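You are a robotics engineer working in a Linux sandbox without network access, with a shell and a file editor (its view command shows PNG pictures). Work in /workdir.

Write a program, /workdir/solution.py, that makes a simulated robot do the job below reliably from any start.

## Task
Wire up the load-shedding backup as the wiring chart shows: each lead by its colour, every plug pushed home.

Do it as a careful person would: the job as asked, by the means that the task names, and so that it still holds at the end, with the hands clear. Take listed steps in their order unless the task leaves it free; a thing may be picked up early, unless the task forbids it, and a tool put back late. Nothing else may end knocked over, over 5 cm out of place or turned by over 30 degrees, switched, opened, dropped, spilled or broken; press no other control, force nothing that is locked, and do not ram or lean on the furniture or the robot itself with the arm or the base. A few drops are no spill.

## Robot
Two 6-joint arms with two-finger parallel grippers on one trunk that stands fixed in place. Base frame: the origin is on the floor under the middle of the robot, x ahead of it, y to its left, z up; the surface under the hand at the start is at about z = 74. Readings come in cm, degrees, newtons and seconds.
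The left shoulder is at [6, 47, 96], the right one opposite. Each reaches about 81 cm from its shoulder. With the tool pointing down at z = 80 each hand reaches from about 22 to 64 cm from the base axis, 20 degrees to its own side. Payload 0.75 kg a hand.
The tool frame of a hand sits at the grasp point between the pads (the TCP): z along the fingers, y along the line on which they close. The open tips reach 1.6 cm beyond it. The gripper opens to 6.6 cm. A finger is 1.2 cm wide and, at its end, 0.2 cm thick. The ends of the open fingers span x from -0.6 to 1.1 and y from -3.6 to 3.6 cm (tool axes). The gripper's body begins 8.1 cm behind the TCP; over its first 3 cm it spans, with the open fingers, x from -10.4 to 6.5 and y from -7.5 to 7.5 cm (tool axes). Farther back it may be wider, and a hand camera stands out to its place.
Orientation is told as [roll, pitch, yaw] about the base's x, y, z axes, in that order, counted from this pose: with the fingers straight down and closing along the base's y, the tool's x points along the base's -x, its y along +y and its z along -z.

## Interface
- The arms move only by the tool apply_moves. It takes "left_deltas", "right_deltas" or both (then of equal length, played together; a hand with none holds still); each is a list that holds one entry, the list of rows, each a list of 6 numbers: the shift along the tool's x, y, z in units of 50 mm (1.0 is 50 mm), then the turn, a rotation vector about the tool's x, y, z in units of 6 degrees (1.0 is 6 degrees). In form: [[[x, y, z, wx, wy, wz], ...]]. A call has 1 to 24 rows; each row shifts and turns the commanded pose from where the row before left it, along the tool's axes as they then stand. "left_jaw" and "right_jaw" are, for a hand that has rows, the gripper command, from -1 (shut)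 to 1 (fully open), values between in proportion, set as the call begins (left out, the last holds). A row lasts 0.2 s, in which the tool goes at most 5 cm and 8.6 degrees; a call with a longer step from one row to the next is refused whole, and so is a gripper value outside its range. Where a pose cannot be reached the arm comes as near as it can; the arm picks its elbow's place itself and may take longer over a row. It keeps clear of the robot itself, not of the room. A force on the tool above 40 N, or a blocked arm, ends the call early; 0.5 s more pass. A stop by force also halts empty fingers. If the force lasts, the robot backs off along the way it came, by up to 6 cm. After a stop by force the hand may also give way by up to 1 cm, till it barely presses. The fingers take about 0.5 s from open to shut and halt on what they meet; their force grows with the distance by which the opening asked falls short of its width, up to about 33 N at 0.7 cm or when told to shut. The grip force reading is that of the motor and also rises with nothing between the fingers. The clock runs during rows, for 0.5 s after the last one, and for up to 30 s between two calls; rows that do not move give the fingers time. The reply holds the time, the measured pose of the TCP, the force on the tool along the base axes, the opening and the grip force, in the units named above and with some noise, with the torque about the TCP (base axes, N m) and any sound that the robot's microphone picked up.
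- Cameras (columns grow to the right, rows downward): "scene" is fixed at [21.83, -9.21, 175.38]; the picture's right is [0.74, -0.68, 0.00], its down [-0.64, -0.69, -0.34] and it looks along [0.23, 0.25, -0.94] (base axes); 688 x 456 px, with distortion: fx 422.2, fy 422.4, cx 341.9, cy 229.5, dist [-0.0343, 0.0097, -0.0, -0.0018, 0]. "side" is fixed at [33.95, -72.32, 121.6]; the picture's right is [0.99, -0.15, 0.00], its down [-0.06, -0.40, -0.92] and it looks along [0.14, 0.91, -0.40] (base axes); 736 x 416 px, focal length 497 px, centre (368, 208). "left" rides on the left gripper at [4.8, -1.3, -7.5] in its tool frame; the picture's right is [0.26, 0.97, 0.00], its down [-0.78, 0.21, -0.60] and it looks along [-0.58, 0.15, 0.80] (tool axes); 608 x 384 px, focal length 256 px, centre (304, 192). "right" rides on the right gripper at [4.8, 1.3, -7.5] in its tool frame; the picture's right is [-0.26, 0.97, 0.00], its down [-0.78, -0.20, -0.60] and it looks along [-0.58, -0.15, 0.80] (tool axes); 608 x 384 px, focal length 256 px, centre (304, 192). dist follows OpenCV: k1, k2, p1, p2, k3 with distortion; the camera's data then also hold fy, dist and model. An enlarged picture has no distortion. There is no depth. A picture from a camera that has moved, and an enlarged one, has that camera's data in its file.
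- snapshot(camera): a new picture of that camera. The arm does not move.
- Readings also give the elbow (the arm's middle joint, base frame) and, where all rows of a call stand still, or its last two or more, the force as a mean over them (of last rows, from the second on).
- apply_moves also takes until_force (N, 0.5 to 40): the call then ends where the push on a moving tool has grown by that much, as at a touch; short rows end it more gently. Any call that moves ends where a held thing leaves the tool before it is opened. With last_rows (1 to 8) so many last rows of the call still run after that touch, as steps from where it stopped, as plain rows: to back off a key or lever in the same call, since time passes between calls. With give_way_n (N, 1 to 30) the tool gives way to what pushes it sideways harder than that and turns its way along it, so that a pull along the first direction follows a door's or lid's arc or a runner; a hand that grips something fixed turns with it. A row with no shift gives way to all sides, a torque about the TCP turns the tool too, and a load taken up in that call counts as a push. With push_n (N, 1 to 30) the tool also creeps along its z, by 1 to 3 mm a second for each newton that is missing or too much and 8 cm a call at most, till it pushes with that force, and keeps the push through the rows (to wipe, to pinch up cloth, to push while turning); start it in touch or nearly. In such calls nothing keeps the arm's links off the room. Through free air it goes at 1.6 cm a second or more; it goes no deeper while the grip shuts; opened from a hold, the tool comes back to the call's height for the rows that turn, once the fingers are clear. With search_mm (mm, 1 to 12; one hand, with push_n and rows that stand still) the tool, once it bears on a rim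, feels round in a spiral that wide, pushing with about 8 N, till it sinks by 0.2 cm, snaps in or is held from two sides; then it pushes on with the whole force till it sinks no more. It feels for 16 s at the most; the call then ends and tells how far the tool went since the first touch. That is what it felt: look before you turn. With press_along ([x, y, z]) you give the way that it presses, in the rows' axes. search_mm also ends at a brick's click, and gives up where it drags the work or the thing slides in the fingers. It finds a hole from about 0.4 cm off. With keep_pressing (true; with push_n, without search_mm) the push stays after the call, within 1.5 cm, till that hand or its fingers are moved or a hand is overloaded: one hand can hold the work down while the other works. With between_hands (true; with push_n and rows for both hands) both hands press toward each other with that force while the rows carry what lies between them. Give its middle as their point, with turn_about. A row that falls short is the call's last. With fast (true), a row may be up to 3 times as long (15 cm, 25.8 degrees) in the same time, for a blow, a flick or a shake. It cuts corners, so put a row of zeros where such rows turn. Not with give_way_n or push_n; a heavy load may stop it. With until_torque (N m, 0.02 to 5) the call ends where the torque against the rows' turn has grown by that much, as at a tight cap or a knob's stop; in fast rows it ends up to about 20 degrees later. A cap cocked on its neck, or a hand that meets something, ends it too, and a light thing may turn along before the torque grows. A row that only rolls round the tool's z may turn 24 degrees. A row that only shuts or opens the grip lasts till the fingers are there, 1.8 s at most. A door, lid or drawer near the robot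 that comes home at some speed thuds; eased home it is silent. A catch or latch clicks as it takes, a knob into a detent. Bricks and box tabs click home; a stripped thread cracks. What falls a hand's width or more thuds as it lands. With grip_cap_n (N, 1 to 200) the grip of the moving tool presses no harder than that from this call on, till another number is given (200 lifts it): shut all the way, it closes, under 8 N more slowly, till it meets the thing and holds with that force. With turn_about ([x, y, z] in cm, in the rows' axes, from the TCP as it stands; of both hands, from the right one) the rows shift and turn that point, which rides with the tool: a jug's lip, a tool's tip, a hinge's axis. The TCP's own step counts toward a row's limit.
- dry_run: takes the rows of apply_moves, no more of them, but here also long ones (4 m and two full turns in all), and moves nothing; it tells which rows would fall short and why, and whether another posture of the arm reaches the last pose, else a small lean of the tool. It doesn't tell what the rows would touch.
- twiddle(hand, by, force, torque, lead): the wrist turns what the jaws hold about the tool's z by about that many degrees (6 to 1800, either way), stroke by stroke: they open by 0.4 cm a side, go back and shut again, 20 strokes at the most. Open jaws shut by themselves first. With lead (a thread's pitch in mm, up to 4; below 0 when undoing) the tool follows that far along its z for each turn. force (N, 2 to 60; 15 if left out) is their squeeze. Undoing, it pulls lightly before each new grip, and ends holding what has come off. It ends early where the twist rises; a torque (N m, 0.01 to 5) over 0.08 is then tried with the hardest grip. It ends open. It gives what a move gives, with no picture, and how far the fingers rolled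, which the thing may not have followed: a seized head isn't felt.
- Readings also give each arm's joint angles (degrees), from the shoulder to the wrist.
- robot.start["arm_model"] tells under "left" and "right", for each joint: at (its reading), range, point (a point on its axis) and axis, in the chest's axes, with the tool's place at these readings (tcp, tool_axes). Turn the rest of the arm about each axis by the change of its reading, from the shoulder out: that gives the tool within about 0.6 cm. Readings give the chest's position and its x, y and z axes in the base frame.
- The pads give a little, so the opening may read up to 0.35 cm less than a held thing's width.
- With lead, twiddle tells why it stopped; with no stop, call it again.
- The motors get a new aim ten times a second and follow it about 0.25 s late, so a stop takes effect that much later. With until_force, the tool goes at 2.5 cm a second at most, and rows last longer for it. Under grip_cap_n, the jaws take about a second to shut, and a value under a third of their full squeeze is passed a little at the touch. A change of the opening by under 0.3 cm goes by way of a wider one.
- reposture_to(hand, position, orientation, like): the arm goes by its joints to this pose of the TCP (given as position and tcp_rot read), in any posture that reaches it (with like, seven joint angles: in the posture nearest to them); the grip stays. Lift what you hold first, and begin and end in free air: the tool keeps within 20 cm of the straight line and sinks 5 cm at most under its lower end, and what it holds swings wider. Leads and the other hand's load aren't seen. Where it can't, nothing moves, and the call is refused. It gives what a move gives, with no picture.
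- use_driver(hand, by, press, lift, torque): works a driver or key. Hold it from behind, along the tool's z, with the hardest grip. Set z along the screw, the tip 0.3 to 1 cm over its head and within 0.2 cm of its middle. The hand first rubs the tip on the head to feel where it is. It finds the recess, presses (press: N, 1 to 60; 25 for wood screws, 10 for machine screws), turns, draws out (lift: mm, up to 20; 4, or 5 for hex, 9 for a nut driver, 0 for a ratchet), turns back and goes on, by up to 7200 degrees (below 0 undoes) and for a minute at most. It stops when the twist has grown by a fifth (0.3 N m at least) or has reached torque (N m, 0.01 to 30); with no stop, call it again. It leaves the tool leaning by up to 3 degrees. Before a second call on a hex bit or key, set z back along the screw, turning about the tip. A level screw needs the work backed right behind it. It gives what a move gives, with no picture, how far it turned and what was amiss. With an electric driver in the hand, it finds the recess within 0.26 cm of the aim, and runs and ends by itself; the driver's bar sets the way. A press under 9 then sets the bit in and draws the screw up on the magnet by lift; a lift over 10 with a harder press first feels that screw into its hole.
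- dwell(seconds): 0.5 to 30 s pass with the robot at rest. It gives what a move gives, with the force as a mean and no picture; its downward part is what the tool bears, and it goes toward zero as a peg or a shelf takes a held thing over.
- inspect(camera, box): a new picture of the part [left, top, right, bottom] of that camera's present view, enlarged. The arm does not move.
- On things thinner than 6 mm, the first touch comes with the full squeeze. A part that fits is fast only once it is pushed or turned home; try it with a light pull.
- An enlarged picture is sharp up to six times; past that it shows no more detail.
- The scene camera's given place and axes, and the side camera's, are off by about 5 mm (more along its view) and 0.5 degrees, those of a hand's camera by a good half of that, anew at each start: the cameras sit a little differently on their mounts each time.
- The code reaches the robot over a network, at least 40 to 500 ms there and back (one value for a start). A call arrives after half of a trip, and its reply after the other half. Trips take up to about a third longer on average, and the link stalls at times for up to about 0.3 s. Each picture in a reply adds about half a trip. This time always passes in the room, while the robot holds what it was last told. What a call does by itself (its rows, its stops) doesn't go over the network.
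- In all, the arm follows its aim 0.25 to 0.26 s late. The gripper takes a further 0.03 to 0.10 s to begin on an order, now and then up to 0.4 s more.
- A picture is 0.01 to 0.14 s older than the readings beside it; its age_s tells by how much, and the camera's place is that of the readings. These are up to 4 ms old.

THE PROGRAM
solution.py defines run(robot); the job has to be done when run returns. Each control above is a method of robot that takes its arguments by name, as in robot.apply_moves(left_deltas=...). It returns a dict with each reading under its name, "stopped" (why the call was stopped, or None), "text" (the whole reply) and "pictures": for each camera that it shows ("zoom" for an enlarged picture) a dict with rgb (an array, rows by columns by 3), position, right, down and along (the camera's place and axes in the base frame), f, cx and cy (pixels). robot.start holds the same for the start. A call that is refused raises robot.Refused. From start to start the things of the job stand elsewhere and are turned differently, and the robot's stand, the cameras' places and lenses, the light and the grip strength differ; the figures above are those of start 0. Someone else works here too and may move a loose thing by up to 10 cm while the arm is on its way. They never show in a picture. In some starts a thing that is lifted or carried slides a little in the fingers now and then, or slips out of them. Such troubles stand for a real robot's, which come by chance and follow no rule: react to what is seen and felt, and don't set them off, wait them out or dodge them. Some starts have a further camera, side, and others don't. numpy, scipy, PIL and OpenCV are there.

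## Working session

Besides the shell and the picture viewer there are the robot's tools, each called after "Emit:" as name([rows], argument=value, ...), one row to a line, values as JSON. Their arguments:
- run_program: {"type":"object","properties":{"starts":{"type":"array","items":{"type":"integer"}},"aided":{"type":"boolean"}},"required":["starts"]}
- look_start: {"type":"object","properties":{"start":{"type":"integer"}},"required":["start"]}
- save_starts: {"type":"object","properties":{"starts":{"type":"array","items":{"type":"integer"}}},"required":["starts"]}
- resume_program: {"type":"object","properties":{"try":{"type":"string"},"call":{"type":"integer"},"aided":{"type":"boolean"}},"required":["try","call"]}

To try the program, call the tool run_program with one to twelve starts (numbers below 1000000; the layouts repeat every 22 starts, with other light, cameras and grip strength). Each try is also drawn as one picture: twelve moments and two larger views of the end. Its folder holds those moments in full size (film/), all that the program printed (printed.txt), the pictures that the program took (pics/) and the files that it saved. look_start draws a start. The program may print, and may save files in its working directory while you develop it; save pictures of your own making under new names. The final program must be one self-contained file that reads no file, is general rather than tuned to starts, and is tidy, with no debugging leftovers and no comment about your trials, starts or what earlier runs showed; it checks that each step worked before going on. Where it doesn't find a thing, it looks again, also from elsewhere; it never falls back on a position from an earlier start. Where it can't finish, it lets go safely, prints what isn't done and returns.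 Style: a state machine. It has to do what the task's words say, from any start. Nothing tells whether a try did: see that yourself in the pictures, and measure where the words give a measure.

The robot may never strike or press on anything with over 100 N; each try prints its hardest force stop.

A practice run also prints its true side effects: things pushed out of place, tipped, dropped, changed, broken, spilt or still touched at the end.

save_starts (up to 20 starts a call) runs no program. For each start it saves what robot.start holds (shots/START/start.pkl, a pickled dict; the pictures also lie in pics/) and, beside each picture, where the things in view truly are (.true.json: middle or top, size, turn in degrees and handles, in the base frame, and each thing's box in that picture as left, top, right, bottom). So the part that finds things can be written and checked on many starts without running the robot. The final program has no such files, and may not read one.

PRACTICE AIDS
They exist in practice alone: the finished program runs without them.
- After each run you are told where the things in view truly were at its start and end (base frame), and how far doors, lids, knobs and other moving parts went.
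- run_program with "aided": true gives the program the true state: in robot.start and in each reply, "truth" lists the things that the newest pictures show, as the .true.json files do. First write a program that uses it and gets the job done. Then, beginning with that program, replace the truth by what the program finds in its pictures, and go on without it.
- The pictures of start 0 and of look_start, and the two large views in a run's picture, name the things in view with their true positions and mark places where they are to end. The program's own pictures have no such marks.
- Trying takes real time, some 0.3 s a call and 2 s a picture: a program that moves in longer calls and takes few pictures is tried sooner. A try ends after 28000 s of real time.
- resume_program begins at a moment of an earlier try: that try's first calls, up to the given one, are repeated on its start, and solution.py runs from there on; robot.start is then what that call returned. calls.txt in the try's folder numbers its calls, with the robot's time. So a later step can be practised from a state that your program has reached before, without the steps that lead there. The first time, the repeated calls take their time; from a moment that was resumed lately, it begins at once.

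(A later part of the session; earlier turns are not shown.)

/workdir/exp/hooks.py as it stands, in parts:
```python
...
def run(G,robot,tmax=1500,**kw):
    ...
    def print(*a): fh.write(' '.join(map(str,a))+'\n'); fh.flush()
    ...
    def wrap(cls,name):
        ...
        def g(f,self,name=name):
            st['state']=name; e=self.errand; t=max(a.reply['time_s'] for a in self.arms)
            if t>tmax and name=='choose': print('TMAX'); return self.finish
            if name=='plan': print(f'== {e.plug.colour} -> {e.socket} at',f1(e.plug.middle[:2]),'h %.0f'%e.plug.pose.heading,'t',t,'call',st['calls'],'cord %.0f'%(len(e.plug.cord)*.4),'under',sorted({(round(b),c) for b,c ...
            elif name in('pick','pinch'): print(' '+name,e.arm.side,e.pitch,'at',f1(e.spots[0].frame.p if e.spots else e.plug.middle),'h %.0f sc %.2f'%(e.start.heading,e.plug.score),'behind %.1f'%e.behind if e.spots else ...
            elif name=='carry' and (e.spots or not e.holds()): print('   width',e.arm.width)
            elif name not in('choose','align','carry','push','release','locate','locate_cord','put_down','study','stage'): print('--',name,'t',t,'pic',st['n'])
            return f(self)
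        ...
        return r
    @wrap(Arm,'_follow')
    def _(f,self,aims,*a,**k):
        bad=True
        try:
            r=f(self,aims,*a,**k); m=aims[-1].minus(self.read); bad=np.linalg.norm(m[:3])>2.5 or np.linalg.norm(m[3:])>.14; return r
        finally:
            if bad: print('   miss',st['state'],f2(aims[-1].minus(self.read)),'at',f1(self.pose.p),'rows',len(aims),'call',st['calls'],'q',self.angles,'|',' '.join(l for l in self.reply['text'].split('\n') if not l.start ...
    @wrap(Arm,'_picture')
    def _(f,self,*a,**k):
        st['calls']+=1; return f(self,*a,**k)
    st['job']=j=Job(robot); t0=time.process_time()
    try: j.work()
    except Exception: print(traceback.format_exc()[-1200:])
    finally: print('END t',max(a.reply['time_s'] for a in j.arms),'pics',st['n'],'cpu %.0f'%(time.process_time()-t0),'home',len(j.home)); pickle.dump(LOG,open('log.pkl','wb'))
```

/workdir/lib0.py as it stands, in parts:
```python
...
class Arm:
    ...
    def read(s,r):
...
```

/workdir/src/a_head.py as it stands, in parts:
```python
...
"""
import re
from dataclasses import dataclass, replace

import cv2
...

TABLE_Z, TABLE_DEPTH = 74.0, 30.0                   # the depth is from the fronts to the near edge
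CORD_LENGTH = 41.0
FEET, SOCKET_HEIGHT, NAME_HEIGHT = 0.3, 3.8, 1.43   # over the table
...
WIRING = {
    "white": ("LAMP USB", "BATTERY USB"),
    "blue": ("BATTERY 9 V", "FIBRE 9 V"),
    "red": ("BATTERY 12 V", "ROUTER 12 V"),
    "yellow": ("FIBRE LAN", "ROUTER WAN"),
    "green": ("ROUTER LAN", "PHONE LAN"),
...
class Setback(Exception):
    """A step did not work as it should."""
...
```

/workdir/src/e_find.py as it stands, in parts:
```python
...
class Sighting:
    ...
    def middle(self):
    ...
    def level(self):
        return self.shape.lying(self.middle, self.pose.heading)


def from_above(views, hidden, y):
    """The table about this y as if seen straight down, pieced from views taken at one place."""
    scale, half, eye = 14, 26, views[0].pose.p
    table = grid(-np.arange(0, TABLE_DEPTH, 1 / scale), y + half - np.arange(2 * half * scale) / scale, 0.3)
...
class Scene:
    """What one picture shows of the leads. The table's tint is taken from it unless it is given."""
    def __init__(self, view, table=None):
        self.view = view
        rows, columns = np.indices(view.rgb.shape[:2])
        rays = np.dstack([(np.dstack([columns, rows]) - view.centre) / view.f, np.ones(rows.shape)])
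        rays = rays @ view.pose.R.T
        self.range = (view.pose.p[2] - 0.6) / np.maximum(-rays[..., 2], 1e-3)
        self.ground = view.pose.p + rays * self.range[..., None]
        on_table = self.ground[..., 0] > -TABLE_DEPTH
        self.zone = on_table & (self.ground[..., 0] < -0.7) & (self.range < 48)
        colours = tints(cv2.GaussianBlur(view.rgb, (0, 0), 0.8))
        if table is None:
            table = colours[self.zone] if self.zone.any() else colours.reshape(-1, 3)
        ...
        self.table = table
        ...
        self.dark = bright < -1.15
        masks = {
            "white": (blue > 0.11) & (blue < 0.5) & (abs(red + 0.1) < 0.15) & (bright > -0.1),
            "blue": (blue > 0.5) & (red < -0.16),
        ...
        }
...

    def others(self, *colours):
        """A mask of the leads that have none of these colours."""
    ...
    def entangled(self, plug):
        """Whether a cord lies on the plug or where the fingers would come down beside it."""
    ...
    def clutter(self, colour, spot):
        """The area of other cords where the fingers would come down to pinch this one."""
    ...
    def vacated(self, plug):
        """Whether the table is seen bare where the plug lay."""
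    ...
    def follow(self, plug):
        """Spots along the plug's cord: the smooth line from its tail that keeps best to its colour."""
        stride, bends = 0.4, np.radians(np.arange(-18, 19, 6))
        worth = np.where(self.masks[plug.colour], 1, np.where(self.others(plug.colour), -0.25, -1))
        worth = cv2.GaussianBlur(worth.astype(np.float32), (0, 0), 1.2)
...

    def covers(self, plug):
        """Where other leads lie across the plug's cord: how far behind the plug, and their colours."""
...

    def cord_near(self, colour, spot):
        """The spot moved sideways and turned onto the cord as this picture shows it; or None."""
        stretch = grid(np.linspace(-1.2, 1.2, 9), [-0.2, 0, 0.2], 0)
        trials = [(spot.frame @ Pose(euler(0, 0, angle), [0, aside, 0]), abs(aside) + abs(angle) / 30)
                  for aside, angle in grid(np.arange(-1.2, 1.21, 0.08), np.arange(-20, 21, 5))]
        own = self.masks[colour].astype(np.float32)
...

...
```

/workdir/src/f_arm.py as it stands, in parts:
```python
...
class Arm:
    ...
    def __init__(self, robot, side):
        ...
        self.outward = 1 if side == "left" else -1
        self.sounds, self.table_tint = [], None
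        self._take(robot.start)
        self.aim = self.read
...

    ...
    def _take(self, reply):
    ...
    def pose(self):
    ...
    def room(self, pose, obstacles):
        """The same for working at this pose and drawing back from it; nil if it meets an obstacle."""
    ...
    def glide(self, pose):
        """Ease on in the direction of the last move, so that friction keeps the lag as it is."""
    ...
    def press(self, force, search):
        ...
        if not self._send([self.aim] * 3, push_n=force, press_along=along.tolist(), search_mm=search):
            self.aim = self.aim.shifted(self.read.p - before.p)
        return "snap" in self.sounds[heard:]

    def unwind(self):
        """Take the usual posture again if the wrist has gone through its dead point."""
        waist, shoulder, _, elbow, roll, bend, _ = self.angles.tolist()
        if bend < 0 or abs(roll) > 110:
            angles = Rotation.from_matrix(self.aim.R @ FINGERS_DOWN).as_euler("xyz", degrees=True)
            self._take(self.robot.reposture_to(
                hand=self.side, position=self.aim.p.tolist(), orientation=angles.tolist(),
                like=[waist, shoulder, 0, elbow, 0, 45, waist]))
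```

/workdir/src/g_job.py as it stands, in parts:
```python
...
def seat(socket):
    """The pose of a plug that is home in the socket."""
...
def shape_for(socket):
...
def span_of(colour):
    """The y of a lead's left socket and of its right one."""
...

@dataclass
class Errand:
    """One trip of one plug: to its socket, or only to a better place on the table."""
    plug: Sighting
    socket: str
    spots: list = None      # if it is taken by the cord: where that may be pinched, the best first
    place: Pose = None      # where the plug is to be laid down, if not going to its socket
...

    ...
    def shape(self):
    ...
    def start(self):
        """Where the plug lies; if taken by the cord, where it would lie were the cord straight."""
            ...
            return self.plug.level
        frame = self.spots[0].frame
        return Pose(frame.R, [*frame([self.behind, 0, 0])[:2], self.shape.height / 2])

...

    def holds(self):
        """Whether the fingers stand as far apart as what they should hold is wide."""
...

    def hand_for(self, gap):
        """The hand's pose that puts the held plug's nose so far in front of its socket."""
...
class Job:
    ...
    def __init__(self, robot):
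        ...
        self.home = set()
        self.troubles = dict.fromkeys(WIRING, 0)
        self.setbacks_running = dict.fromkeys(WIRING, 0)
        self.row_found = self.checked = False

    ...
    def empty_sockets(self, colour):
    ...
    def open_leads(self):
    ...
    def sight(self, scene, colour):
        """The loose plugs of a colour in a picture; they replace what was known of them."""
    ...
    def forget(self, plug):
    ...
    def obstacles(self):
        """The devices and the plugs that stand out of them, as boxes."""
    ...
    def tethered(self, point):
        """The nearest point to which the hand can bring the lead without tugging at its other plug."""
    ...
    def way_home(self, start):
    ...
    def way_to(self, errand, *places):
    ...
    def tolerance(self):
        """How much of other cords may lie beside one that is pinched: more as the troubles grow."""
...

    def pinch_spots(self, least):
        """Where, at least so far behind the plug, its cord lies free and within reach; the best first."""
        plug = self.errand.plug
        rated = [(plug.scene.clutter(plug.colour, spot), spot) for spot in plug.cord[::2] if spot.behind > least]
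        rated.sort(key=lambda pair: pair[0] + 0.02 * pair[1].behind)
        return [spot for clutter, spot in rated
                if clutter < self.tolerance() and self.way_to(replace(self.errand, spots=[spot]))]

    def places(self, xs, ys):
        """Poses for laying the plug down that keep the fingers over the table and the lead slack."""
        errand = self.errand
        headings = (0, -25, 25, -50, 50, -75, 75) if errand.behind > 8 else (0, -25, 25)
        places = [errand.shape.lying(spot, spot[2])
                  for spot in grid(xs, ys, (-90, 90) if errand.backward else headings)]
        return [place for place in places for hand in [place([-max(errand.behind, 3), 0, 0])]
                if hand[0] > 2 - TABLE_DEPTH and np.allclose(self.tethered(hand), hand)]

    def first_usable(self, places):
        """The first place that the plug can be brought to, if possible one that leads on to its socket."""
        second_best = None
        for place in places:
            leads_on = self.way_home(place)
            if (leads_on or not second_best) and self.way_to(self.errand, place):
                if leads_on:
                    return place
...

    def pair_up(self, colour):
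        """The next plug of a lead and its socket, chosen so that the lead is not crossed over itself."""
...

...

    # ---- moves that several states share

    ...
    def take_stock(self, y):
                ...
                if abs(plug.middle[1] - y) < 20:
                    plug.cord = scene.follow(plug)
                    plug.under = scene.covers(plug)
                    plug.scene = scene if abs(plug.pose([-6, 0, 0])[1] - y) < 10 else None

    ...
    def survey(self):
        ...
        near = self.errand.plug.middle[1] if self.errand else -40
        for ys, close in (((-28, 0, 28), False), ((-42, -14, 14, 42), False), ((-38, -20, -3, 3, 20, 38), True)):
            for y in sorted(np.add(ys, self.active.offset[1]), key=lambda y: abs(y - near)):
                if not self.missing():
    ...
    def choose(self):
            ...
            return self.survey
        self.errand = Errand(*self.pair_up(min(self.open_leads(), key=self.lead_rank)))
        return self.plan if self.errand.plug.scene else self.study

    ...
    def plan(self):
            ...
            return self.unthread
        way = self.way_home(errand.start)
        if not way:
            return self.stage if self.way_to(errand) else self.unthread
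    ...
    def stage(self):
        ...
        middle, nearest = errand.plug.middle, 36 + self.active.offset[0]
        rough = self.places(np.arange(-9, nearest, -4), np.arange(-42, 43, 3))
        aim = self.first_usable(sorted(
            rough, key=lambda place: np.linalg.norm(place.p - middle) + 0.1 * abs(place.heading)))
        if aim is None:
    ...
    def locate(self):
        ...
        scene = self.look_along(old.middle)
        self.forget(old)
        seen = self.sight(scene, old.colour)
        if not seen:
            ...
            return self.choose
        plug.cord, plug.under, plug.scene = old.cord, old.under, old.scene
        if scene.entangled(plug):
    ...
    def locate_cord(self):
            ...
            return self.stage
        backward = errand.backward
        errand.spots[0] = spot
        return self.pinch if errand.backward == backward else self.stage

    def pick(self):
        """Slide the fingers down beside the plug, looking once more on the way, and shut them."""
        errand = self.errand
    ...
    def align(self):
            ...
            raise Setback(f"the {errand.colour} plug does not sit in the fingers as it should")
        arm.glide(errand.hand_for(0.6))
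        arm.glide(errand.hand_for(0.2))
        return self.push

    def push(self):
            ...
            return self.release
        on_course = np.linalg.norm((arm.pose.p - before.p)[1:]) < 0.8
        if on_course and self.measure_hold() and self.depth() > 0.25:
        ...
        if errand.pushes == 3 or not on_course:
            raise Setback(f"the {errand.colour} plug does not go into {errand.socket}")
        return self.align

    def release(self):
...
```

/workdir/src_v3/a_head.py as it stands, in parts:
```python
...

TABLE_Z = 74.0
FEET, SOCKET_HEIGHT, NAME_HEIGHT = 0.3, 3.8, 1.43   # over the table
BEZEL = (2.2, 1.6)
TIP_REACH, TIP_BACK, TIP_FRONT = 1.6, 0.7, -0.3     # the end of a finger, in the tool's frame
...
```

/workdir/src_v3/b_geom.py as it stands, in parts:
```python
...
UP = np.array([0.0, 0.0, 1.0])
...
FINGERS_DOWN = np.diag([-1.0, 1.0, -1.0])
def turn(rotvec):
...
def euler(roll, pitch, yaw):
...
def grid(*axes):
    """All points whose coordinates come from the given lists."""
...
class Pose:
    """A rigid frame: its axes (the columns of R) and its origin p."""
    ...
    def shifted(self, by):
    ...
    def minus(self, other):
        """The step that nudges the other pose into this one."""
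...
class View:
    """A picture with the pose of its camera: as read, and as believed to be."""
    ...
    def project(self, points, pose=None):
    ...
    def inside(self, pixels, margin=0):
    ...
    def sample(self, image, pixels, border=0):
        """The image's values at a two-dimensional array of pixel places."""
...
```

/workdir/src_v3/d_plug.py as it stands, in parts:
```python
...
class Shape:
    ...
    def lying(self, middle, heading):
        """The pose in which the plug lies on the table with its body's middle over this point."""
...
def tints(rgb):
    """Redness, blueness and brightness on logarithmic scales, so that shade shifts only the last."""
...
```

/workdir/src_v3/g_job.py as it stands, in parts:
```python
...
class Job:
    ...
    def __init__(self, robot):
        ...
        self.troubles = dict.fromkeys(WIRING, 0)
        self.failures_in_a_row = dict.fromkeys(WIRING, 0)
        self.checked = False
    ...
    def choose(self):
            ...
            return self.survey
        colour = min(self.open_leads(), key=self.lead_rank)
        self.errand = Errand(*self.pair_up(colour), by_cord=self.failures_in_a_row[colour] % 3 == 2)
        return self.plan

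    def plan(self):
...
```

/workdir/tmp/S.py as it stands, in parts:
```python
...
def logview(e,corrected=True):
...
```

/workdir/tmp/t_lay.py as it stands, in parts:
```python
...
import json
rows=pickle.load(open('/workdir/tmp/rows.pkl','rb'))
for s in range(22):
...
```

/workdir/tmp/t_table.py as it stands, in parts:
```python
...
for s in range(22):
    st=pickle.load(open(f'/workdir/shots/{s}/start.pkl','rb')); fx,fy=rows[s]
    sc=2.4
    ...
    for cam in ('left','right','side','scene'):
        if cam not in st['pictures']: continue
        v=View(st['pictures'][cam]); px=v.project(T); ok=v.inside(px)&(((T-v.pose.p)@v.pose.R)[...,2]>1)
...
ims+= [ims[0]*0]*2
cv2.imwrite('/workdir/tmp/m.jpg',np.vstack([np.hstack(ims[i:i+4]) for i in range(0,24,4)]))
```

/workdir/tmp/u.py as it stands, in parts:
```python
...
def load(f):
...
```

```bash
cd /workdir/tmp && cat > t_over.py <<'E'
from S import *
rows=pickle.load(open('/workdir/tmp/rows.pkl','rb'))
ims=[]
for s in (1,2,3,4,7,9,13,16,21,0,5,6,10,11,12,15):
    st=pickle.load(open(f'/workdir/shots/{s}/start.pkl','rb')); fx,fy=rows[s]
    sc=8; y0=42 if s in(1,2,3,4,7,9,13,16,21) else 28
    T=grid(fx-2-np.arange(0,36,1/sc),fy+y0-np.arange(0,46,1/sc),74.3).reshape(-1,int(46*sc),3)
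    best=None
    for cam in st['pictures']:
        v=View(st['pictures'][cam]); px=v.project(T); ok=v.inside(px)&(((T-v.pose.p)@v.pose.R)[...,2]>1)
        o=v.sample(v.rgb,px)*ok[...,None]; g=(o.astype(int).sum(2)>200).mean()
        q=g*v.f/np.linalg.norm(T[144,184]-v.pose.p)*(v.pose.p[2]-74)/np.linalg.norm(T[144,184]-v.pose.p)
        if best is None or q>best[0]: best=q,o
    out=best[1][...,::-1].astype(np.uint8).copy(); cv2.putText(out,str(s),(3,14),0,.5,(255,255,0)); ims.append(out)
cv2.imwrite('/workdir/tmp/m.jpg',np.vstack([np.hstack(ims[i:i+4]) for i in range(0,16,4)]))
E
python3 t_over.py
```

```text
(no output)
```

View /workdir/tmp/m.jpg

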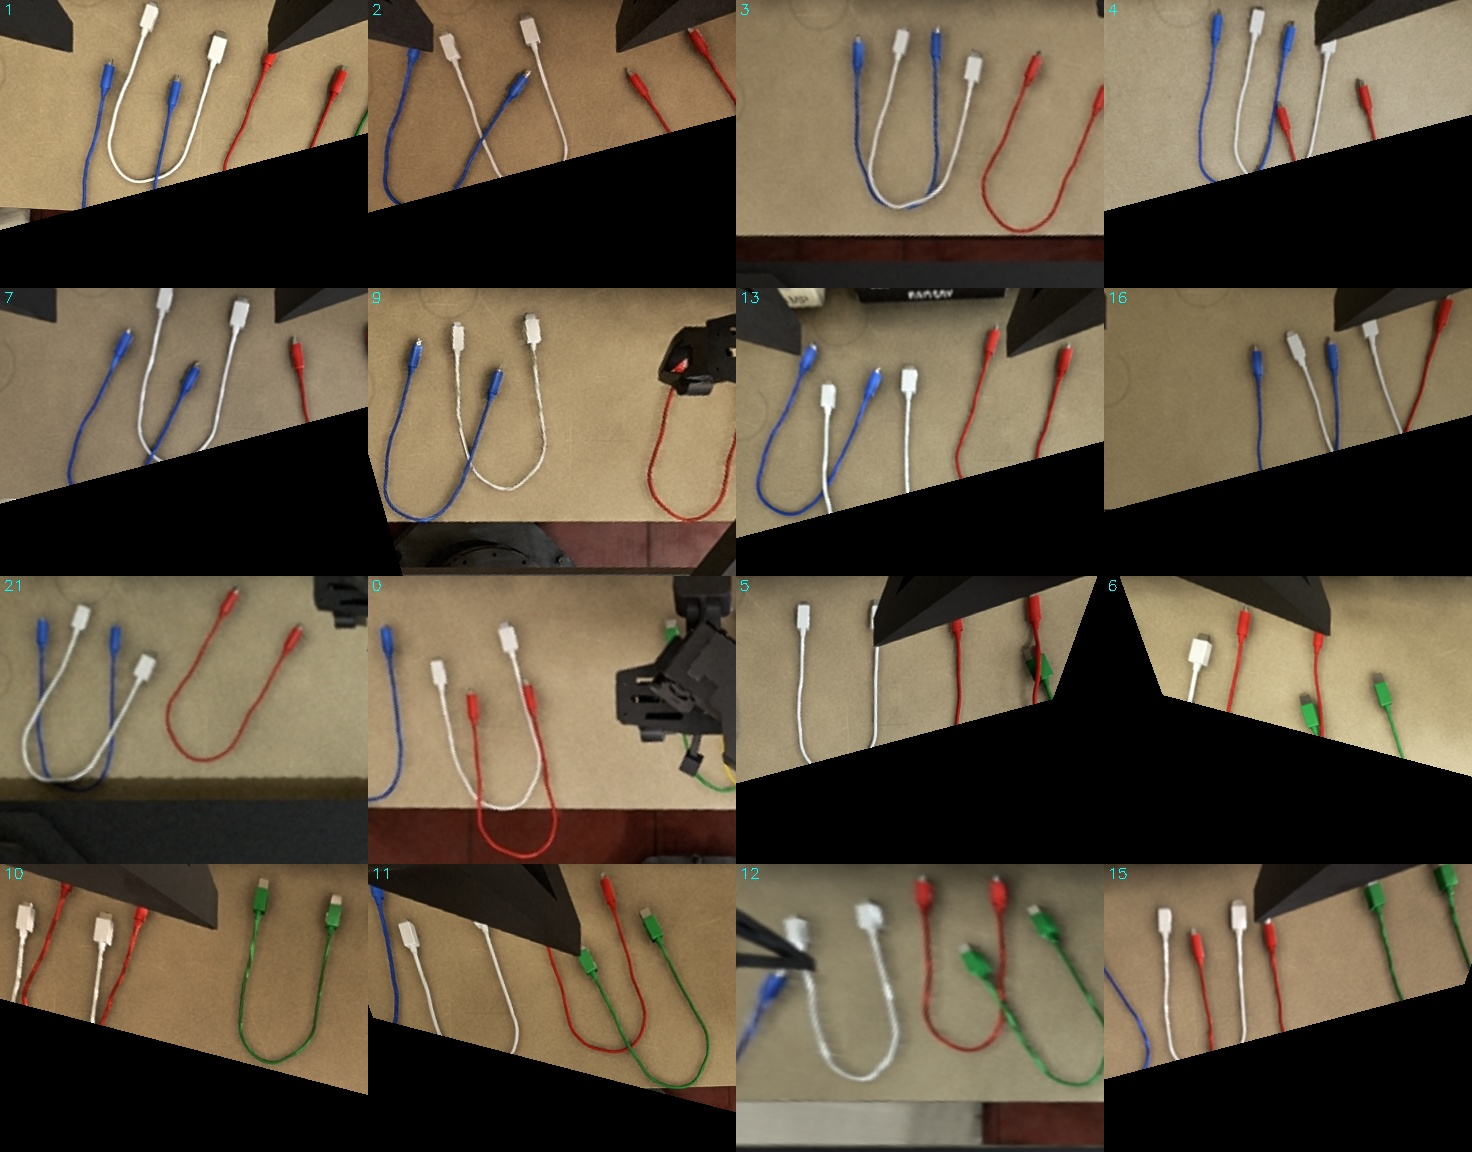

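```bash
cd /workdir && python3 tmp/mont.py tmp/m.jpg 3 0.85 runs/025_start6/dbg/{175,176,181,219,222}.jpg runs/025_start10/dbg/{115,122,126,183}.jpg; sed -n 1,189p src/d_plug.py | sed -n 1,75p
```

```text
# ---------------------------------------------------------------------------- the plugs

class Shape:
    """A plug. Its frame sits in the middle of the body's front: x along the nose, z up."""
    BOOT = 1.0
    CORD = 0.22

    def __init__(self, kind, width, height, length, nose, rounding=0.14, boot=(0.405, 0.27)):
        self.kind, self.width, self.height = kind, width, height
        self.length, self.nose = length, nose
        if kind == "barrel":
            self.body = np.vstack([self._ring(x, width / 2 - inset) for x, inset in (
                (0, rounding), (-rounding, 0), (rounding - length, 0), (-length, rounding))])
        else:
            signs = np.array(np.meshgrid(*[[-1, 1]] * 3)).reshape(3, -1).T
            bulge = np.array(np.meshgrid(*[[0, 1]] * 3)).reshape(3, -1).T[1:]
            bulge = rounding * bulge / np.linalg.norm(bulge, axis=1, keepdims=True)
            corner = np.array([length, width, height]) / 2 - rounding
            self.body = (signs[:, None] * (corner + bulge)).reshape(-1, 3) - [length / 2, 0, 0]
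        end = -length - self.BOOT
        self.boot = np.vstack([self._ring(-length, boot[0]), self._ring(end, boot[1])])
        self.cord = np.vstack([self._ring(end, self.CORD), self._ring(end - 1.5, self.CORD)])
        self.middle, self.tail = np.array([-length / 2, 0, 0]), np.array([end, 0, 0])

    @staticmethod
    def _ring(x, radius):
        angles = np.radians(np.arange(0, 360, 20))
        return np.c_[np.full(len(angles), x), radius * np.cos(angles), radius * np.sin(angles)]

    def lying(self, middle, heading):
        """The pose in which the plug lies on the table with its body's middle over this point."""
        R = euler(0, 0, heading)
        return Pose(R, np.r_[middle[:2], self.height / 2] - R @ self.middle)

    def grasp(self, pitch, behind=0.8):
        """The hand's pose in the plug's frame: fingertips just off the table, behind the front."""
        R = tool_at(np.zeros(3), pitch).R
        corners = np.array([[TIP_FRONT, 0, TIP_REACH], [TIP_BACK, 0, TIP_REACH]]) @ R.T
        return Pose(R, [-behind - corners[:, 0].max(), 0, 0.06 - self.height / 2 - corners[:, 2].min()])


SHAPES = {shape.kind: shape for shape in (
    Shape("network", 1.5, 1.3, 2.8, 1.2), Shape("barrel", 1.2, 1.2, 2.8, 0.8, 0.04),
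    Shape("usb-a", 1.7, 1.0, 2.8, 0.8), Shape("usb-c", 1.4, 0.9, 2.8, 0.6))}


def tints(rgb):
    """Redness, blueness and brightness on logarithmic scales, so that shade shifts only the last."""
    logs = np.log(np.asarray(rgb, np.float32) + 12)
    return np.stack([logs[..., 0] - logs[..., 1], logs[..., 2] - logs[..., 1], logs.mean(-1)], -1)


class Outline:
    """Fits the outline of a plug to a picture, leaving out the pixels of a mask of things in front."""

    def __init__(self, view, shape, hidden):
        self.view, self.shape, self.open = view, shape, 1 - hidden

    def _hull(self, part, pose):
        pixels = self.view.project(pose(part)).astype(np.float32)
        order = cv2.convexHull(pixels, returnPoints=False).ravel()
        return part[order], pixels[order]

    def drawn(self, pose, parts):
        return np.max([self.view.silhouette(pose(part)) for part in parts], axis=0)

    def _per_cm(self, pose):
        return self.view.f / max((pose(self.shape.middle) - self.view.pose.p) @ self.view.pose.R[:, 2], 1)

    def overlap(self, pose, mask):
        """How well the plug at this pose covers the mask's pixels near it, from 0 to 1."""
        shape = self.shape
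        radius = min(round(2.8 * self._per_cm(pose)), 400)
        corner = self.view.project(pose(shape.middle)).round().astype(int) - radius
```

View /workdir/tmp/m.jpg

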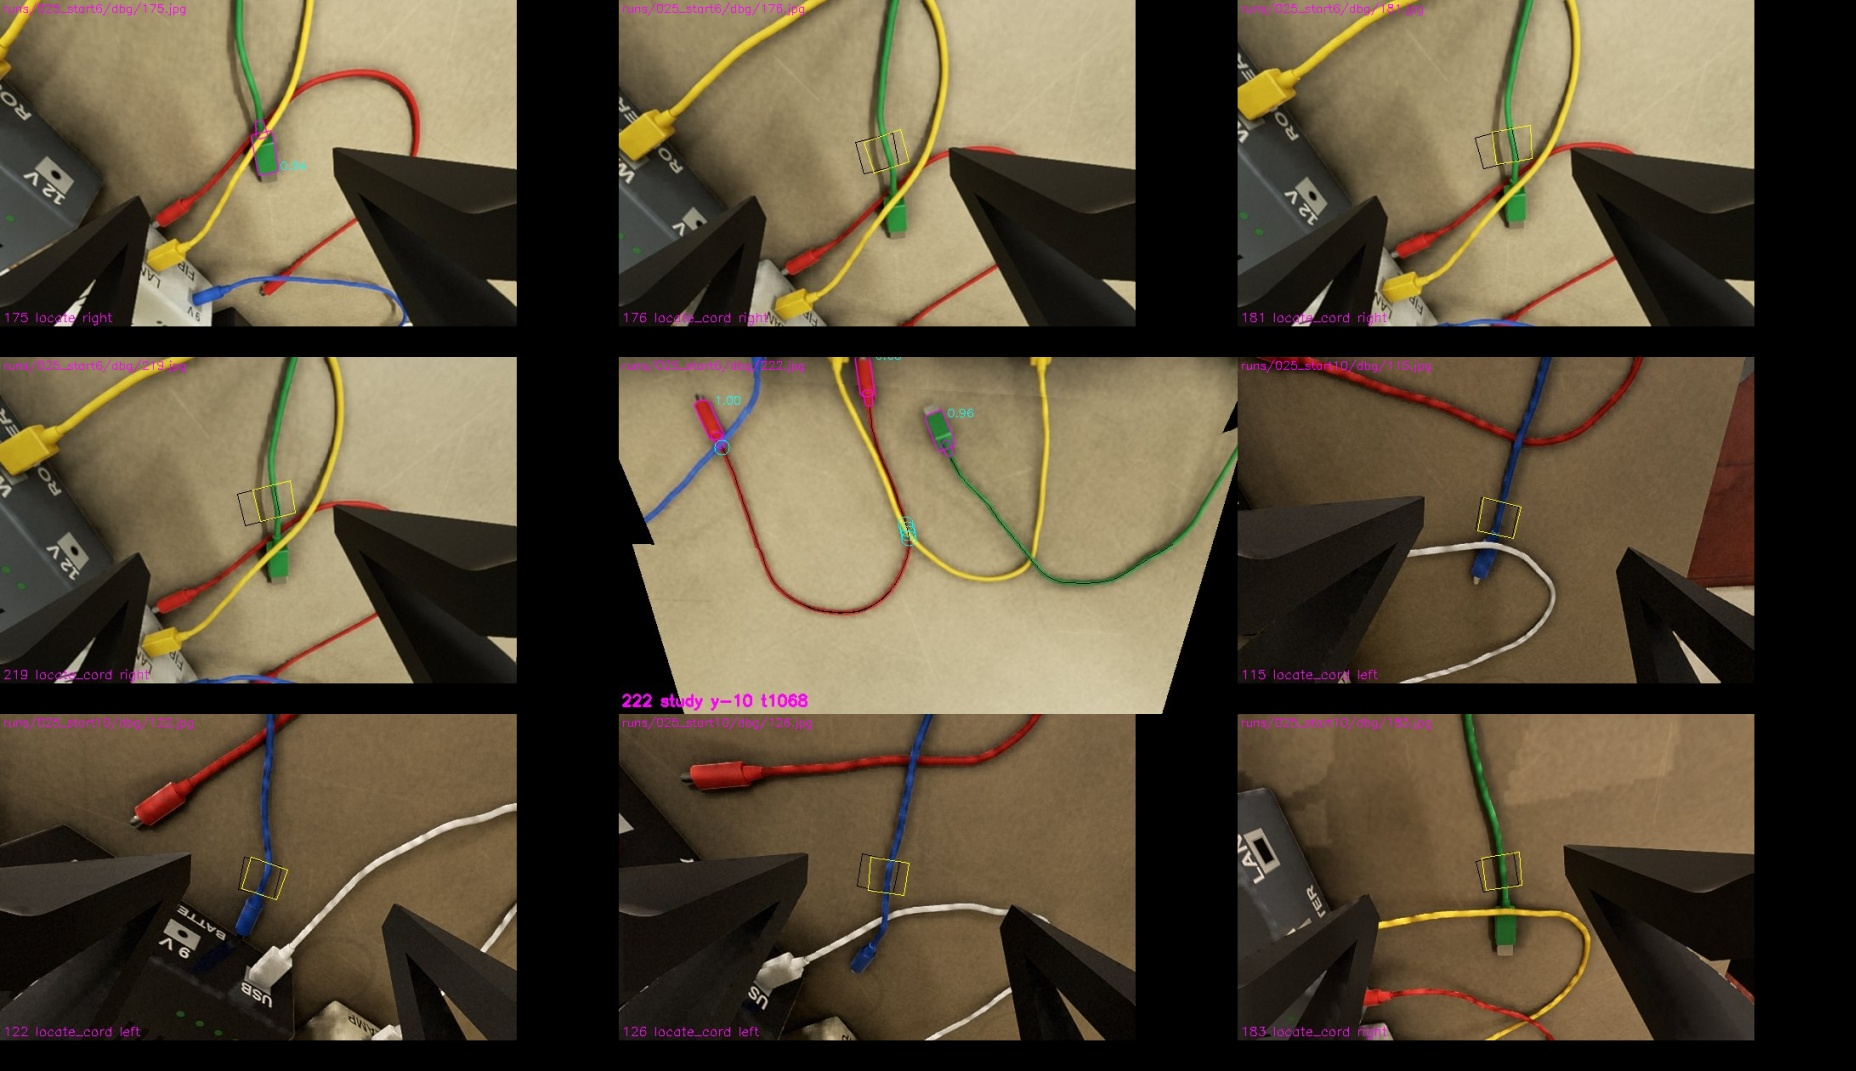

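```bash
cd /workdir/tmp && cat > t_white.py <<'E'
from S import *
for d in sorted(glob.glob('/workdir/runs/02[35]_start*')):
    L=pickle.load(open(d+'/log.pkl','rb')); W=[];F=[]
    for e in L:
        if e['state'] not in('top','locate','survey'): continue
        fits=[f for f in e['fits'] if f[0].startswith('usb') and f[5]>.92]
        if not fits: continue
        v=logview(e); sc=Scene(v); c=tints(cv2.GaussianBlur(v.rgb,(0,0),.8))-sc.table
        for f in fits:
            P=Pose(f[3],f[4]); px=v.project(P(grid([-2,-1.4,-.8],[-.3,0,.3],.45)))
            if v.inside(px).all():
                t=np.median(v.sample(c.astype(np.float32),px[None])[0],0)
                if t[2]>-.2: W.append(np.r_[sc.table,t])
        far=cv2.dilate(sc.others()|sc.dark.astype(np.uint8),np.ones((15,15),np.uint8))==0
        z=sc.zone&far&(c[...,2]>0.05)&(sc.ground[...,0]<-2)&(sc.ground[...,0]>-28)&(abs(sc.ground[...,1])<58)
        if z.sum()>500: F.append(np.r_[np.percentile(c[z][:,1],99.5),np.percentile(c[z][:,2],99.5)])
    W=np.array(W);F=np.array(F); k=W[:,4].argsort()[[0,len(W)//2]]
    print(d[-11:],len(W),'min',W[k[0]],'med',W[k[1]],'table hi',np.median(F,0),F.max(0))
E
python3 t_white.py
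```

```text
/023_start0 15 min [ 0.12 -0.23  5.02 -0.10  0.19  0.38] med [ 0.13 -0.25  5.00 -0.11  0.21  0.37] table hi [ 0.04  0.13] [ 0.07  0.20]
/023_start1 5 min [ 0.16 -0.30  4.91 -0.12  0.21  0.42] med [ 0.14 -0.29  5.10 -0.14  0.22  0.46] table hi [ 0.03  0.13] [ 0.05  0.22]
023_start12 7 min [ 0.12 -0.23  4.72 -0.09  0.18  0.51] med [ 0.15 -0.27  4.88 -0.10  0.20  0.46] table hi [ 0.04  0.17] [ 0.06  0.23]
023_start18 8 min [ 0.18 -0.35  4.92 -0.12  0.22  0.37] med [ 0.15 -0.32  4.88 -0.11  0.24  0.46] table hi [ 0.04  0.16] [ 0.05  0.20]
/023_start2 5 min [ 0.24 -0.33  4.76 -0.11  0.18  0.35] med [ 0.24 -0.33  4.70 -0.13  0.22  0.48] table hi [ 0.04  0.12] [ 0.05  0.19]
/023_start3 9 min [ 0.07 -0.20  5.00 -0.08  0.15  0.21] med [ 0.07 -0.20  5.00 -0.09  0.19  0.40] table hi [ 0.04  0.13] [ 0.06  0.17]
/023_start4 7 min [ 0.08 -0.19  5.20 -0.07  0.15  0.24] med [ 0.09 -0.21  5.08 -0.08  0.18  0.30] table hi [ 0.05  0.12] [ 0.06  0.12]
/023_start6 12 min [ 0.08 -0.24  5.05 -0.08  0.19  0.28] med [ 0.09 -0.27  5.10 -0.09  0.21  0.37] table hi [ 0.05  0.13] [ 0.08  0.19]
/025_start0 11 min [ 0.12 -0.24  5.05 -0.10  0.20  0.38] med [ 0.12 -0.24  4.97 -0.10  0.20  0.40] table hi [ 0.05  0.14] [ 0.06  0.18]
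025_start10 6 min [ 0.18 -0.32  4.66 -0.11  0.20  0.50] med [ 0.19 -0.34  4.57 -0.12  0.21  0.55] table hi [ 0.05  0.14] [ 0.09  0.26]
/025_start4 29 min [ 0.06 -0.15  5.11 -0.06  0.14  0.24] med [ 0.07 -0.16  5.20 -0.07  0.15  0.29] table hi [ 0.05  0.11] [ 0.07  0.14]
/025_start6 12 min [ 0.07 -0.22  5.05 -0.07  0.18  0.29] med [ 0.08 -0.25  4.97 -0.09  0.21  0.38] table hi [ 0.07  0.15] [ 0.08  0.20]
```

```bash
cd /workdir && cp -r src src_v4 && python3 - <<'E'
import re
def sub(f,a,b,n=1):
    s=open(f).read(); assert s.count(a)>=1,(f,a); assert n==0 or s.count(a)==n,(f,a,s.count(a)); open(f,'w').write(s.replace(a,b))
A,E,F,G='src/a_head.py','src/e_find.py','src/f_arm.py','src/g_job.py'
sub(A,'''TABLE_Z, TABLE_DEPTH = 74.0, 30.0                   # the depth is from the fronts to the near edge
''','''TABLE_Z = 74.0
TABLE_DEPTH, TABLE_SIDE = 30.0, 63.0                # from the middle of the fronts to the edges
''')
sub(E,'on_table = self.ground[..., 0] > -TABLE_DEPTH','on_table = (self.ground[..., 0] > -TABLE_DEPTH) & (abs(self.ground[..., 1]) < TABLE_SIDE)')
sub(E,'''        masks = {
            "white": (blue > 0.11) & (blue < 0.5) & (abs(red + 0.1) < 0.15) & (bright > -0.1),''','''        pale = blue > np.clip(-0.5 * table[1], 0.08, 0.11)
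        masks = {
            "white": pale & (blue < 0.5) & (abs(red + 0.1) < 0.15) & (bright > -0.1),''')
sub(E,'np.where(self.others(plug.colour), -0.25, -1)','np.where(self.others(plug.colour), -0.15, -1)')
sub(E,'''        return self.shape.lying(self.middle, self.pose.heading)
''','''        return self.shape.lying(self.middle, self.pose.heading)

    def agrees_with(self, other):
        return (np.linalg.norm((self.middle - other.middle)[:2]) < 2
                and abs(wrap(self.pose.heading - other.pose.heading)) < 20)
''')
sub(E,'''    def cord_near(self''','''    def trace(self, plug):
        """Note the course of the plug's cord; turn the plug about if the cord leaves by its other end."""
        plug.cord = self.follow(plug)
        if len(plug.cord) < 8:
            turned = replace(plug, pose=plug.shape.lying(plug.middle, plug.pose.heading + 180))
            cord = self.follow(turned)
            if len(cord) > 16:
                plug.pose, plug.cord = turned.pose, cord
        plug.under = self.covers(plug)

    def cord_near(self''')
sub(E,'grid(np.linspace(-1.2, 1.2, 9), [-0.2, 0, 0.2], 0)','grid(np.linspace(-1.2, 1.2, 9), [-0.15, 0, 0.15], 0)')
sub(E,'np.arange(-1.2, 1.21, 0.08)','np.arange(-2, 2.01, 0.08)')
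sub(F,'''        self.sounds, self.table_tint = [], None
''','''        self.sounds, self.table_tint, self.adrift = [], None, False
''')
sub(F,'''            self.aim = self.aim.shifted(self.read.p - before.p)
''','''            self.aim, self.adrift = self.aim.shifted(self.read.p - before.p), True
''')
s=open(F).read(); s=s[:s.index('    def unwind')]+'''    def unwind(self):
        """Go to the aim by the joints if the wrist has flipped or a search has left the command astray."""
        waist, shoulder, _, elbow, roll, bend, _ = self.angles.tolist()
        if self.adrift or bend < 0 or abs(roll) > 110:
            self.adrift = False
            angles = Rotation.from_matrix(self.aim.R @ FINGERS_DOWN).as_euler("xyz", degrees=True)
            with suppress(self.robot.Refused):
                self._take(self.robot.reposture_to(
                    hand=self.side, position=self.aim.p.tolist(), orientation=angles.tolist(),
                    like=[waist, shoulder, 0, elbow, 0, 45, waist]))
'''; open(F,'w').write(s)
sub(A,'import re\n','import re\nfrom contextlib import suppress\n')
# job
sub(G,'''

@dataclass
class Errand:''','''

def side_of(colour):
    """1 for the lead that belongs at the row's left end, -1 for the one at its right end, else 0."""
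    return int(span_of(colour).mean() / 25)


@dataclass
class Errand:''')
sub(G,'''    spots: list = None      # if''','''    aside: float = None     # if it is only being cleared out of the way: the y where it should lie
    spots: list = None      # if''')
s=open(G).read()
a=s.index('        frame = self.spots[0].frame\n'); b=s.index('    def holds(self)')
s=s[:a]+'''        spot = self.spots[0].frame.p * [1, 1, 0]
        x, y, _ = self.plug.middle - spot
        R = turn(np.arctan2(y, x) * UP)
        return Pose(R, spot + R @ [self.behind, 0, self.shape.height / 2])

    def grasp(self, pitch):
        """The hand's pose in the plug's frame."""
        if not self.spots:
            return self.shape.grasp(pitch)
        heading = self.spots[0].frame.heading
        heading += 180 * (abs(heading) > 100) - self.start.heading
        return Pose(euler(0, 0, heading), [-self.behind, 0, 0]) @ self.shape.grasp(pitch, -0.5)

'''+s[b:]
a=s.index('    def pinch_spots'); b=s.index('    def first_usable')
s=s[:a]+'''    def pinch_spots(self, least):
        """Where, at least so far behind the plug, its cord lies free and within reach; the best first."""
        plug = self.errand.plug
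        liked = (8, 13, 6, 17)[self.failures[plug.colour] % 4]
        rated = [(plug.scene.clutter(plug.colour, spot), spot) for spot in plug.cord[::2] if spot.behind > least]
        rated.sort(key=lambda pair: pair[0] + 0.02 * abs(pair[1].behind - liked))
        return [spot for clutter, spot in rated
                if clutter < self.tolerance() and self.way_to(replace(self.errand, spots=[spot]))]

    def restful(self, place):
        """Whether the plug can be laid down so: with the fingers over the table and the cord at ease."""
        errand = self.errand
        hand, bow = place([-max(errand.behind, 3), 0, 0]), [-11, 0, 0]
        return (hand[0] > 2 - TABLE_DEPTH and max(abs(hand[1]), abs(place.p[1])) < TABLE_SIDE - 2
                and np.allclose(self.tethered(hand), hand)
                and all(np.linalg.norm(place(bow) - seat(socket)(bow)) < CORD_LENGTH - 18
                        for socket in self.home.intersection(WIRING[errand.colour])))

    def places(self, xs, ys):
        """The restful poses of the plug with its middle on a grid."""
        spots = grid(xs, ys, (0, -25, 25, -50, 50, -85, 85))
        return list(filter(self.restful, (self.errand.shape.lying(spot, spot[2]) for spot in spots)))

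'''+s[b:]
a=s.index('    def pair_up'); b=s.index('    # ---- moves that several')
s=s[:a]+'''    def pairs(self, colour):
        """The lead's loose plugs with their sockets, matched so that it is not crossed over itself.

        The pair whose move drags the other plug less comes first, unless it keeps failing.
        """
        plugs = sorted(self.loose[colour], key=lambda plug: -plug.middle[1])
        sockets, (left, right) = self.empty_sockets(colour), span_of(colour)
        if len(plugs) == 1:
            return [(plugs[0], sockets[0])]
        if all(plug.shape is not shape_for(socket) for plug, socket in zip(plugs, sockets)):
            plugs.reverse()
        right_first = abs(plugs[0].middle[1] - right - 22) < abs(left - plugs[1].middle[1] - 22)
        return list(zip(plugs, sockets))[::-1 if right_first != self.failures[colour] // 3 % 2 else 1]

    def lead_rank(self, colour):
        """A lead that is begun is finished first; the others go from the middle of the row outward."""
        return self.troubles[colour] // 5, len(self.loose[colour]), abs(span_of(colour).mean())

    def clearing(self, colour):
        """The errand that takes a plug of an outer lead beyond the inner ones, which would cover it."""
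        side, inner = side_of(colour), [other for other in self.open_leads() if not side_of(other)]
        if not (side and inner) or len(self.loose[colour]) < 2 or self.troubles[colour] >= 5:
            return None
        taken = [y for other in inner for y in span_of(other)]
        taken += [plug.pose([x, 0, 0])[1] for other in inner for plug in self.loose[other] for x in (0, -12)]
        free = min(max(side * y for y in taken) + 6, TABLE_SIDE - 13)
        pairs = sorted(self.pairs(colour), key=lambda pair: -side * pair[0].middle[1])
        outer, other = (side * plug.middle[1] for plug, _ in pairs)
        if outer < free:
            return Errand(*pairs[0], aside=side * (free + 9))
        return Errand(*pairs[1], aside=side * max(free - 1, outer - 9)) if other < free - 5 else None

    @staticmethod
    def caught(plug):
        """How far behind the plug its half of the cord last runs under another lead; or 0."""
        return max((behind for behind, _ in plug.under if behind < CORD_LENGTH / 2 + 4), default=0)

'''+s[b:]
open(G,'w').write(s)
sub(G,'setbacks_running','failures',0)
sub(G,'''                    plug.cord = scene.follow(plug)
                    plug.under = scene.covers(plug)
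''','''                    scene.trace(plug)
''')
sub(G,'''        for ys, close in (((-28, 0, 28), False), ((-42, -14, 14, 42), False), ((-38, -20, -3, 3, 20, 38), True)):
            for y in sorted(np.add(ys, self.active.offset[1]), key=lambda y: abs(y - near)):''','''        for ys, close in (((-28, 0, 28), False), ((-48, -15, 15, 48), False), (range(-48, 49, 16), True)):
            for y in sorted(ys, key=lambda y: abs(y - near)):''')
sub(G,'''        self.errand = Errand(*self.pair_up(min(self.open_leads(), key=self.lead_rank)))
''','''        colour = min(self.open_leads(), key=self.lead_rank)
        clearings = map(self.clearing, WIRING) if len(self.loose[colour]) == 2 else ()
        self.errand = next(filter(None, clearings), Errand(*self.pairs(colour)[0]))
''')
sub(G,'if self.failures[errand.colour] == 2 or (','if self.failures[errand.colour] % 3 == 2 or (')
sub(G,'''        way = self.way_home(errand.start)
        if not way:''','''        way = errand.aside is None and self.way_home(errand.start)
        if not way:''')
sub(G,'''        rough = self.places(np.arange(-9, nearest, -4), np.arange(-42, 43, 3))
        aim = self.first_usable(sorted(
            rough, key=lambda place: np.linalg.norm(place.p - middle) + 0.1 * abs(place.heading)))''','''        wish = middle if errand.aside is None else np.array([-8, errand.aside, 0])
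        rough = self.places(np.arange(-9, nearest, -4), wish[1] + np.arange(-60, 61, 3))
        aim = self.first_usable(sorted(
            rough, key=lambda place: np.linalg.norm(place.p - wish) + 0.1 * abs(place.heading)))''')
s=open(G).read()
a=s.index('        self.forget(old)\n        seen = self.sight'); b=s.index('        plug.cord, plug.under, plug.scene = old.cord')
s=s[:a]+'''        known = self.loose[old.colour]
        self.forget(old)
        plug = next(filter(old.agrees_with, self.sight(scene, old.colour)), None)
        self.troubles[old.colour] += 0.1 if plug else 0.5
        if plug is None:
            if scene.vacated(old) or not scene.entangled(old):
                return self.choose
            self.loose[old.colour] = known
            return self.unthread
        errand.plug = plug
'''+s[b:]
open(G,'w').write(s)
sub(G,'''        backward = errand.backward
        errand.spots[0] = spot
        return self.pinch if errand.backward == backward else self.stage''','''        errand.spots[0] = spot
        hands = [pose @ errand.grasp(errand.pitch) for pose in (errand.start, errand.place)]
        if min(errand.arm.room(hand, self.obstacles()) for hand in hands) <= 0:
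            raise Setback(f"the hand does not reach the {errand.colour} cord as it lies")
        return self.pinch''')
sub(G,'''        arm.glide(errand.hand_for(0.6))
        arm.glide(errand.hand_for(0.2))
''','''        for gap in (0.7, 0.4, 0.15):
            arm.glide(errand.hand_for(gap))
''')
sub(G,'[1:]) < 0.8','[1:]) < 1.5')
sub(G,'''            raise Setback(f"the {errand.colour} plug does not go into {errand.socket}")
''','''            raise Setback(f"the {errand.colour} plug does not go into {errand.socket}")
        arm.unwind()
''')
sub(G,'''self.failures[errand.colour] = (self.failures[errand.colour] + 1) % 3''','self.failures[errand.colour] += 1')
sub(G,'''        self.troubles = dict.fromkeys(WIRING, 0)
        self.failures = dict.fromkeys(WIRING, 0)
''','''        self.troubles = dict.fromkeys(WIRING, 0)    # all the effort spent on each lead in vain
        self.failures = dict.fromkeys(WIRING, 0)    # its setbacks since it was last moved
''')
H='exp/hooks.py'
sub(H,"""print(f'== {e.plug.colour} -> {e.socket} at'""","""print(f'== {e.plug.colour} -> {e.socket if e.aside is None else round(e.aside)} at'""")
sub(H,"""    @wrap(Arm,'_picture')""","""    @wrap(Arm,'unwind')
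    def _(f,self):
        r=self.reply; p=self.read; f(self)
        if r is not self.reply: st['calls']+=1; print('   unwound',f2(self.read.minus(p)),'lag',f2(self.aim.minus(self.read)),'%.1fs'%(self.reply['time_s']-r['time_s']),self.reply['stopped'])
    @wrap(Arm,'_picture')""")
E
cat tmp/t_plan.py; grep -n "backward\|pair_up\|travel(" src/*.py
```

```text
from S import *
import t_top
rows=pickle.load(open('/workdir/tmp/rows.pkl','rb'))
class R: pass
def job(s):
    r=R(); r.start=pickle.load(open(f'/workdir/shots/{s}/start.pkl','rb')); j=Job(r)
    for a in j.arms: a.offset=np.array([-rows[s][0],-rows[s][1],-74.])
    return j
for s in range(0):
    j=job(s); o=[]
    for k in SOCKETS:
        j.home=set(SOCKETS)-{k}; j.errand=Errand(None,k); w=j.way_home(seat(k)); o.append('%s%d'%(w[0].side[0],w[1]) if w else 'NONE')
    print(s,np.round(rows[s][:2],1),' '.join(o))
for s in (0,4,6,10,11,16):
    j=job(s)
    for k,y in enumerate((-30,-4,4,30)):
        L=[e for e in getlog(f'024_start{s}') if e['state']=='survey'][2*k:2*k+2]; vs=[logview(e) for e in L]
        yy=y+L[0]['off'][1]; sc=Scene(from_above(vs,[t_top.fingers(v,Pose(e['tR'],e['tp']),e['w']) for v,e in zip(vs,L)],yy))
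        j.overlook=lambda y:sc; t=time.time(); j.take_stock(yy)
    print('start',s,'%.1f'%(time.time()-t),[c for c in sorted(WIRING,key=j.lead_rank)])
    for c in WIRING:
        for p in j.loose[c]:
            if p.under: print('   ',c,'%.0f'%p.middle[1],sorted({(round(b),o) for b,o in p.under}),'caught',j.caught(p))
            if j.caught(p):
                p.scene=p.scene or sc; j.errand=Errand(p,WIRING[c][int(c=="white")]); t=time.time(); st=j.plan(); st=st(); print('     ',[round(float(x.behind),1) for x in j.errand.spots]); j.overlook=lambda y:p.scene; st=st(); e=j.errand; print('     ',st.__name__,e.place.p,e.place.heading,e.arm.side,e.pitch,'%.1fs'%(time.time()-t))
    j.errand=None
```

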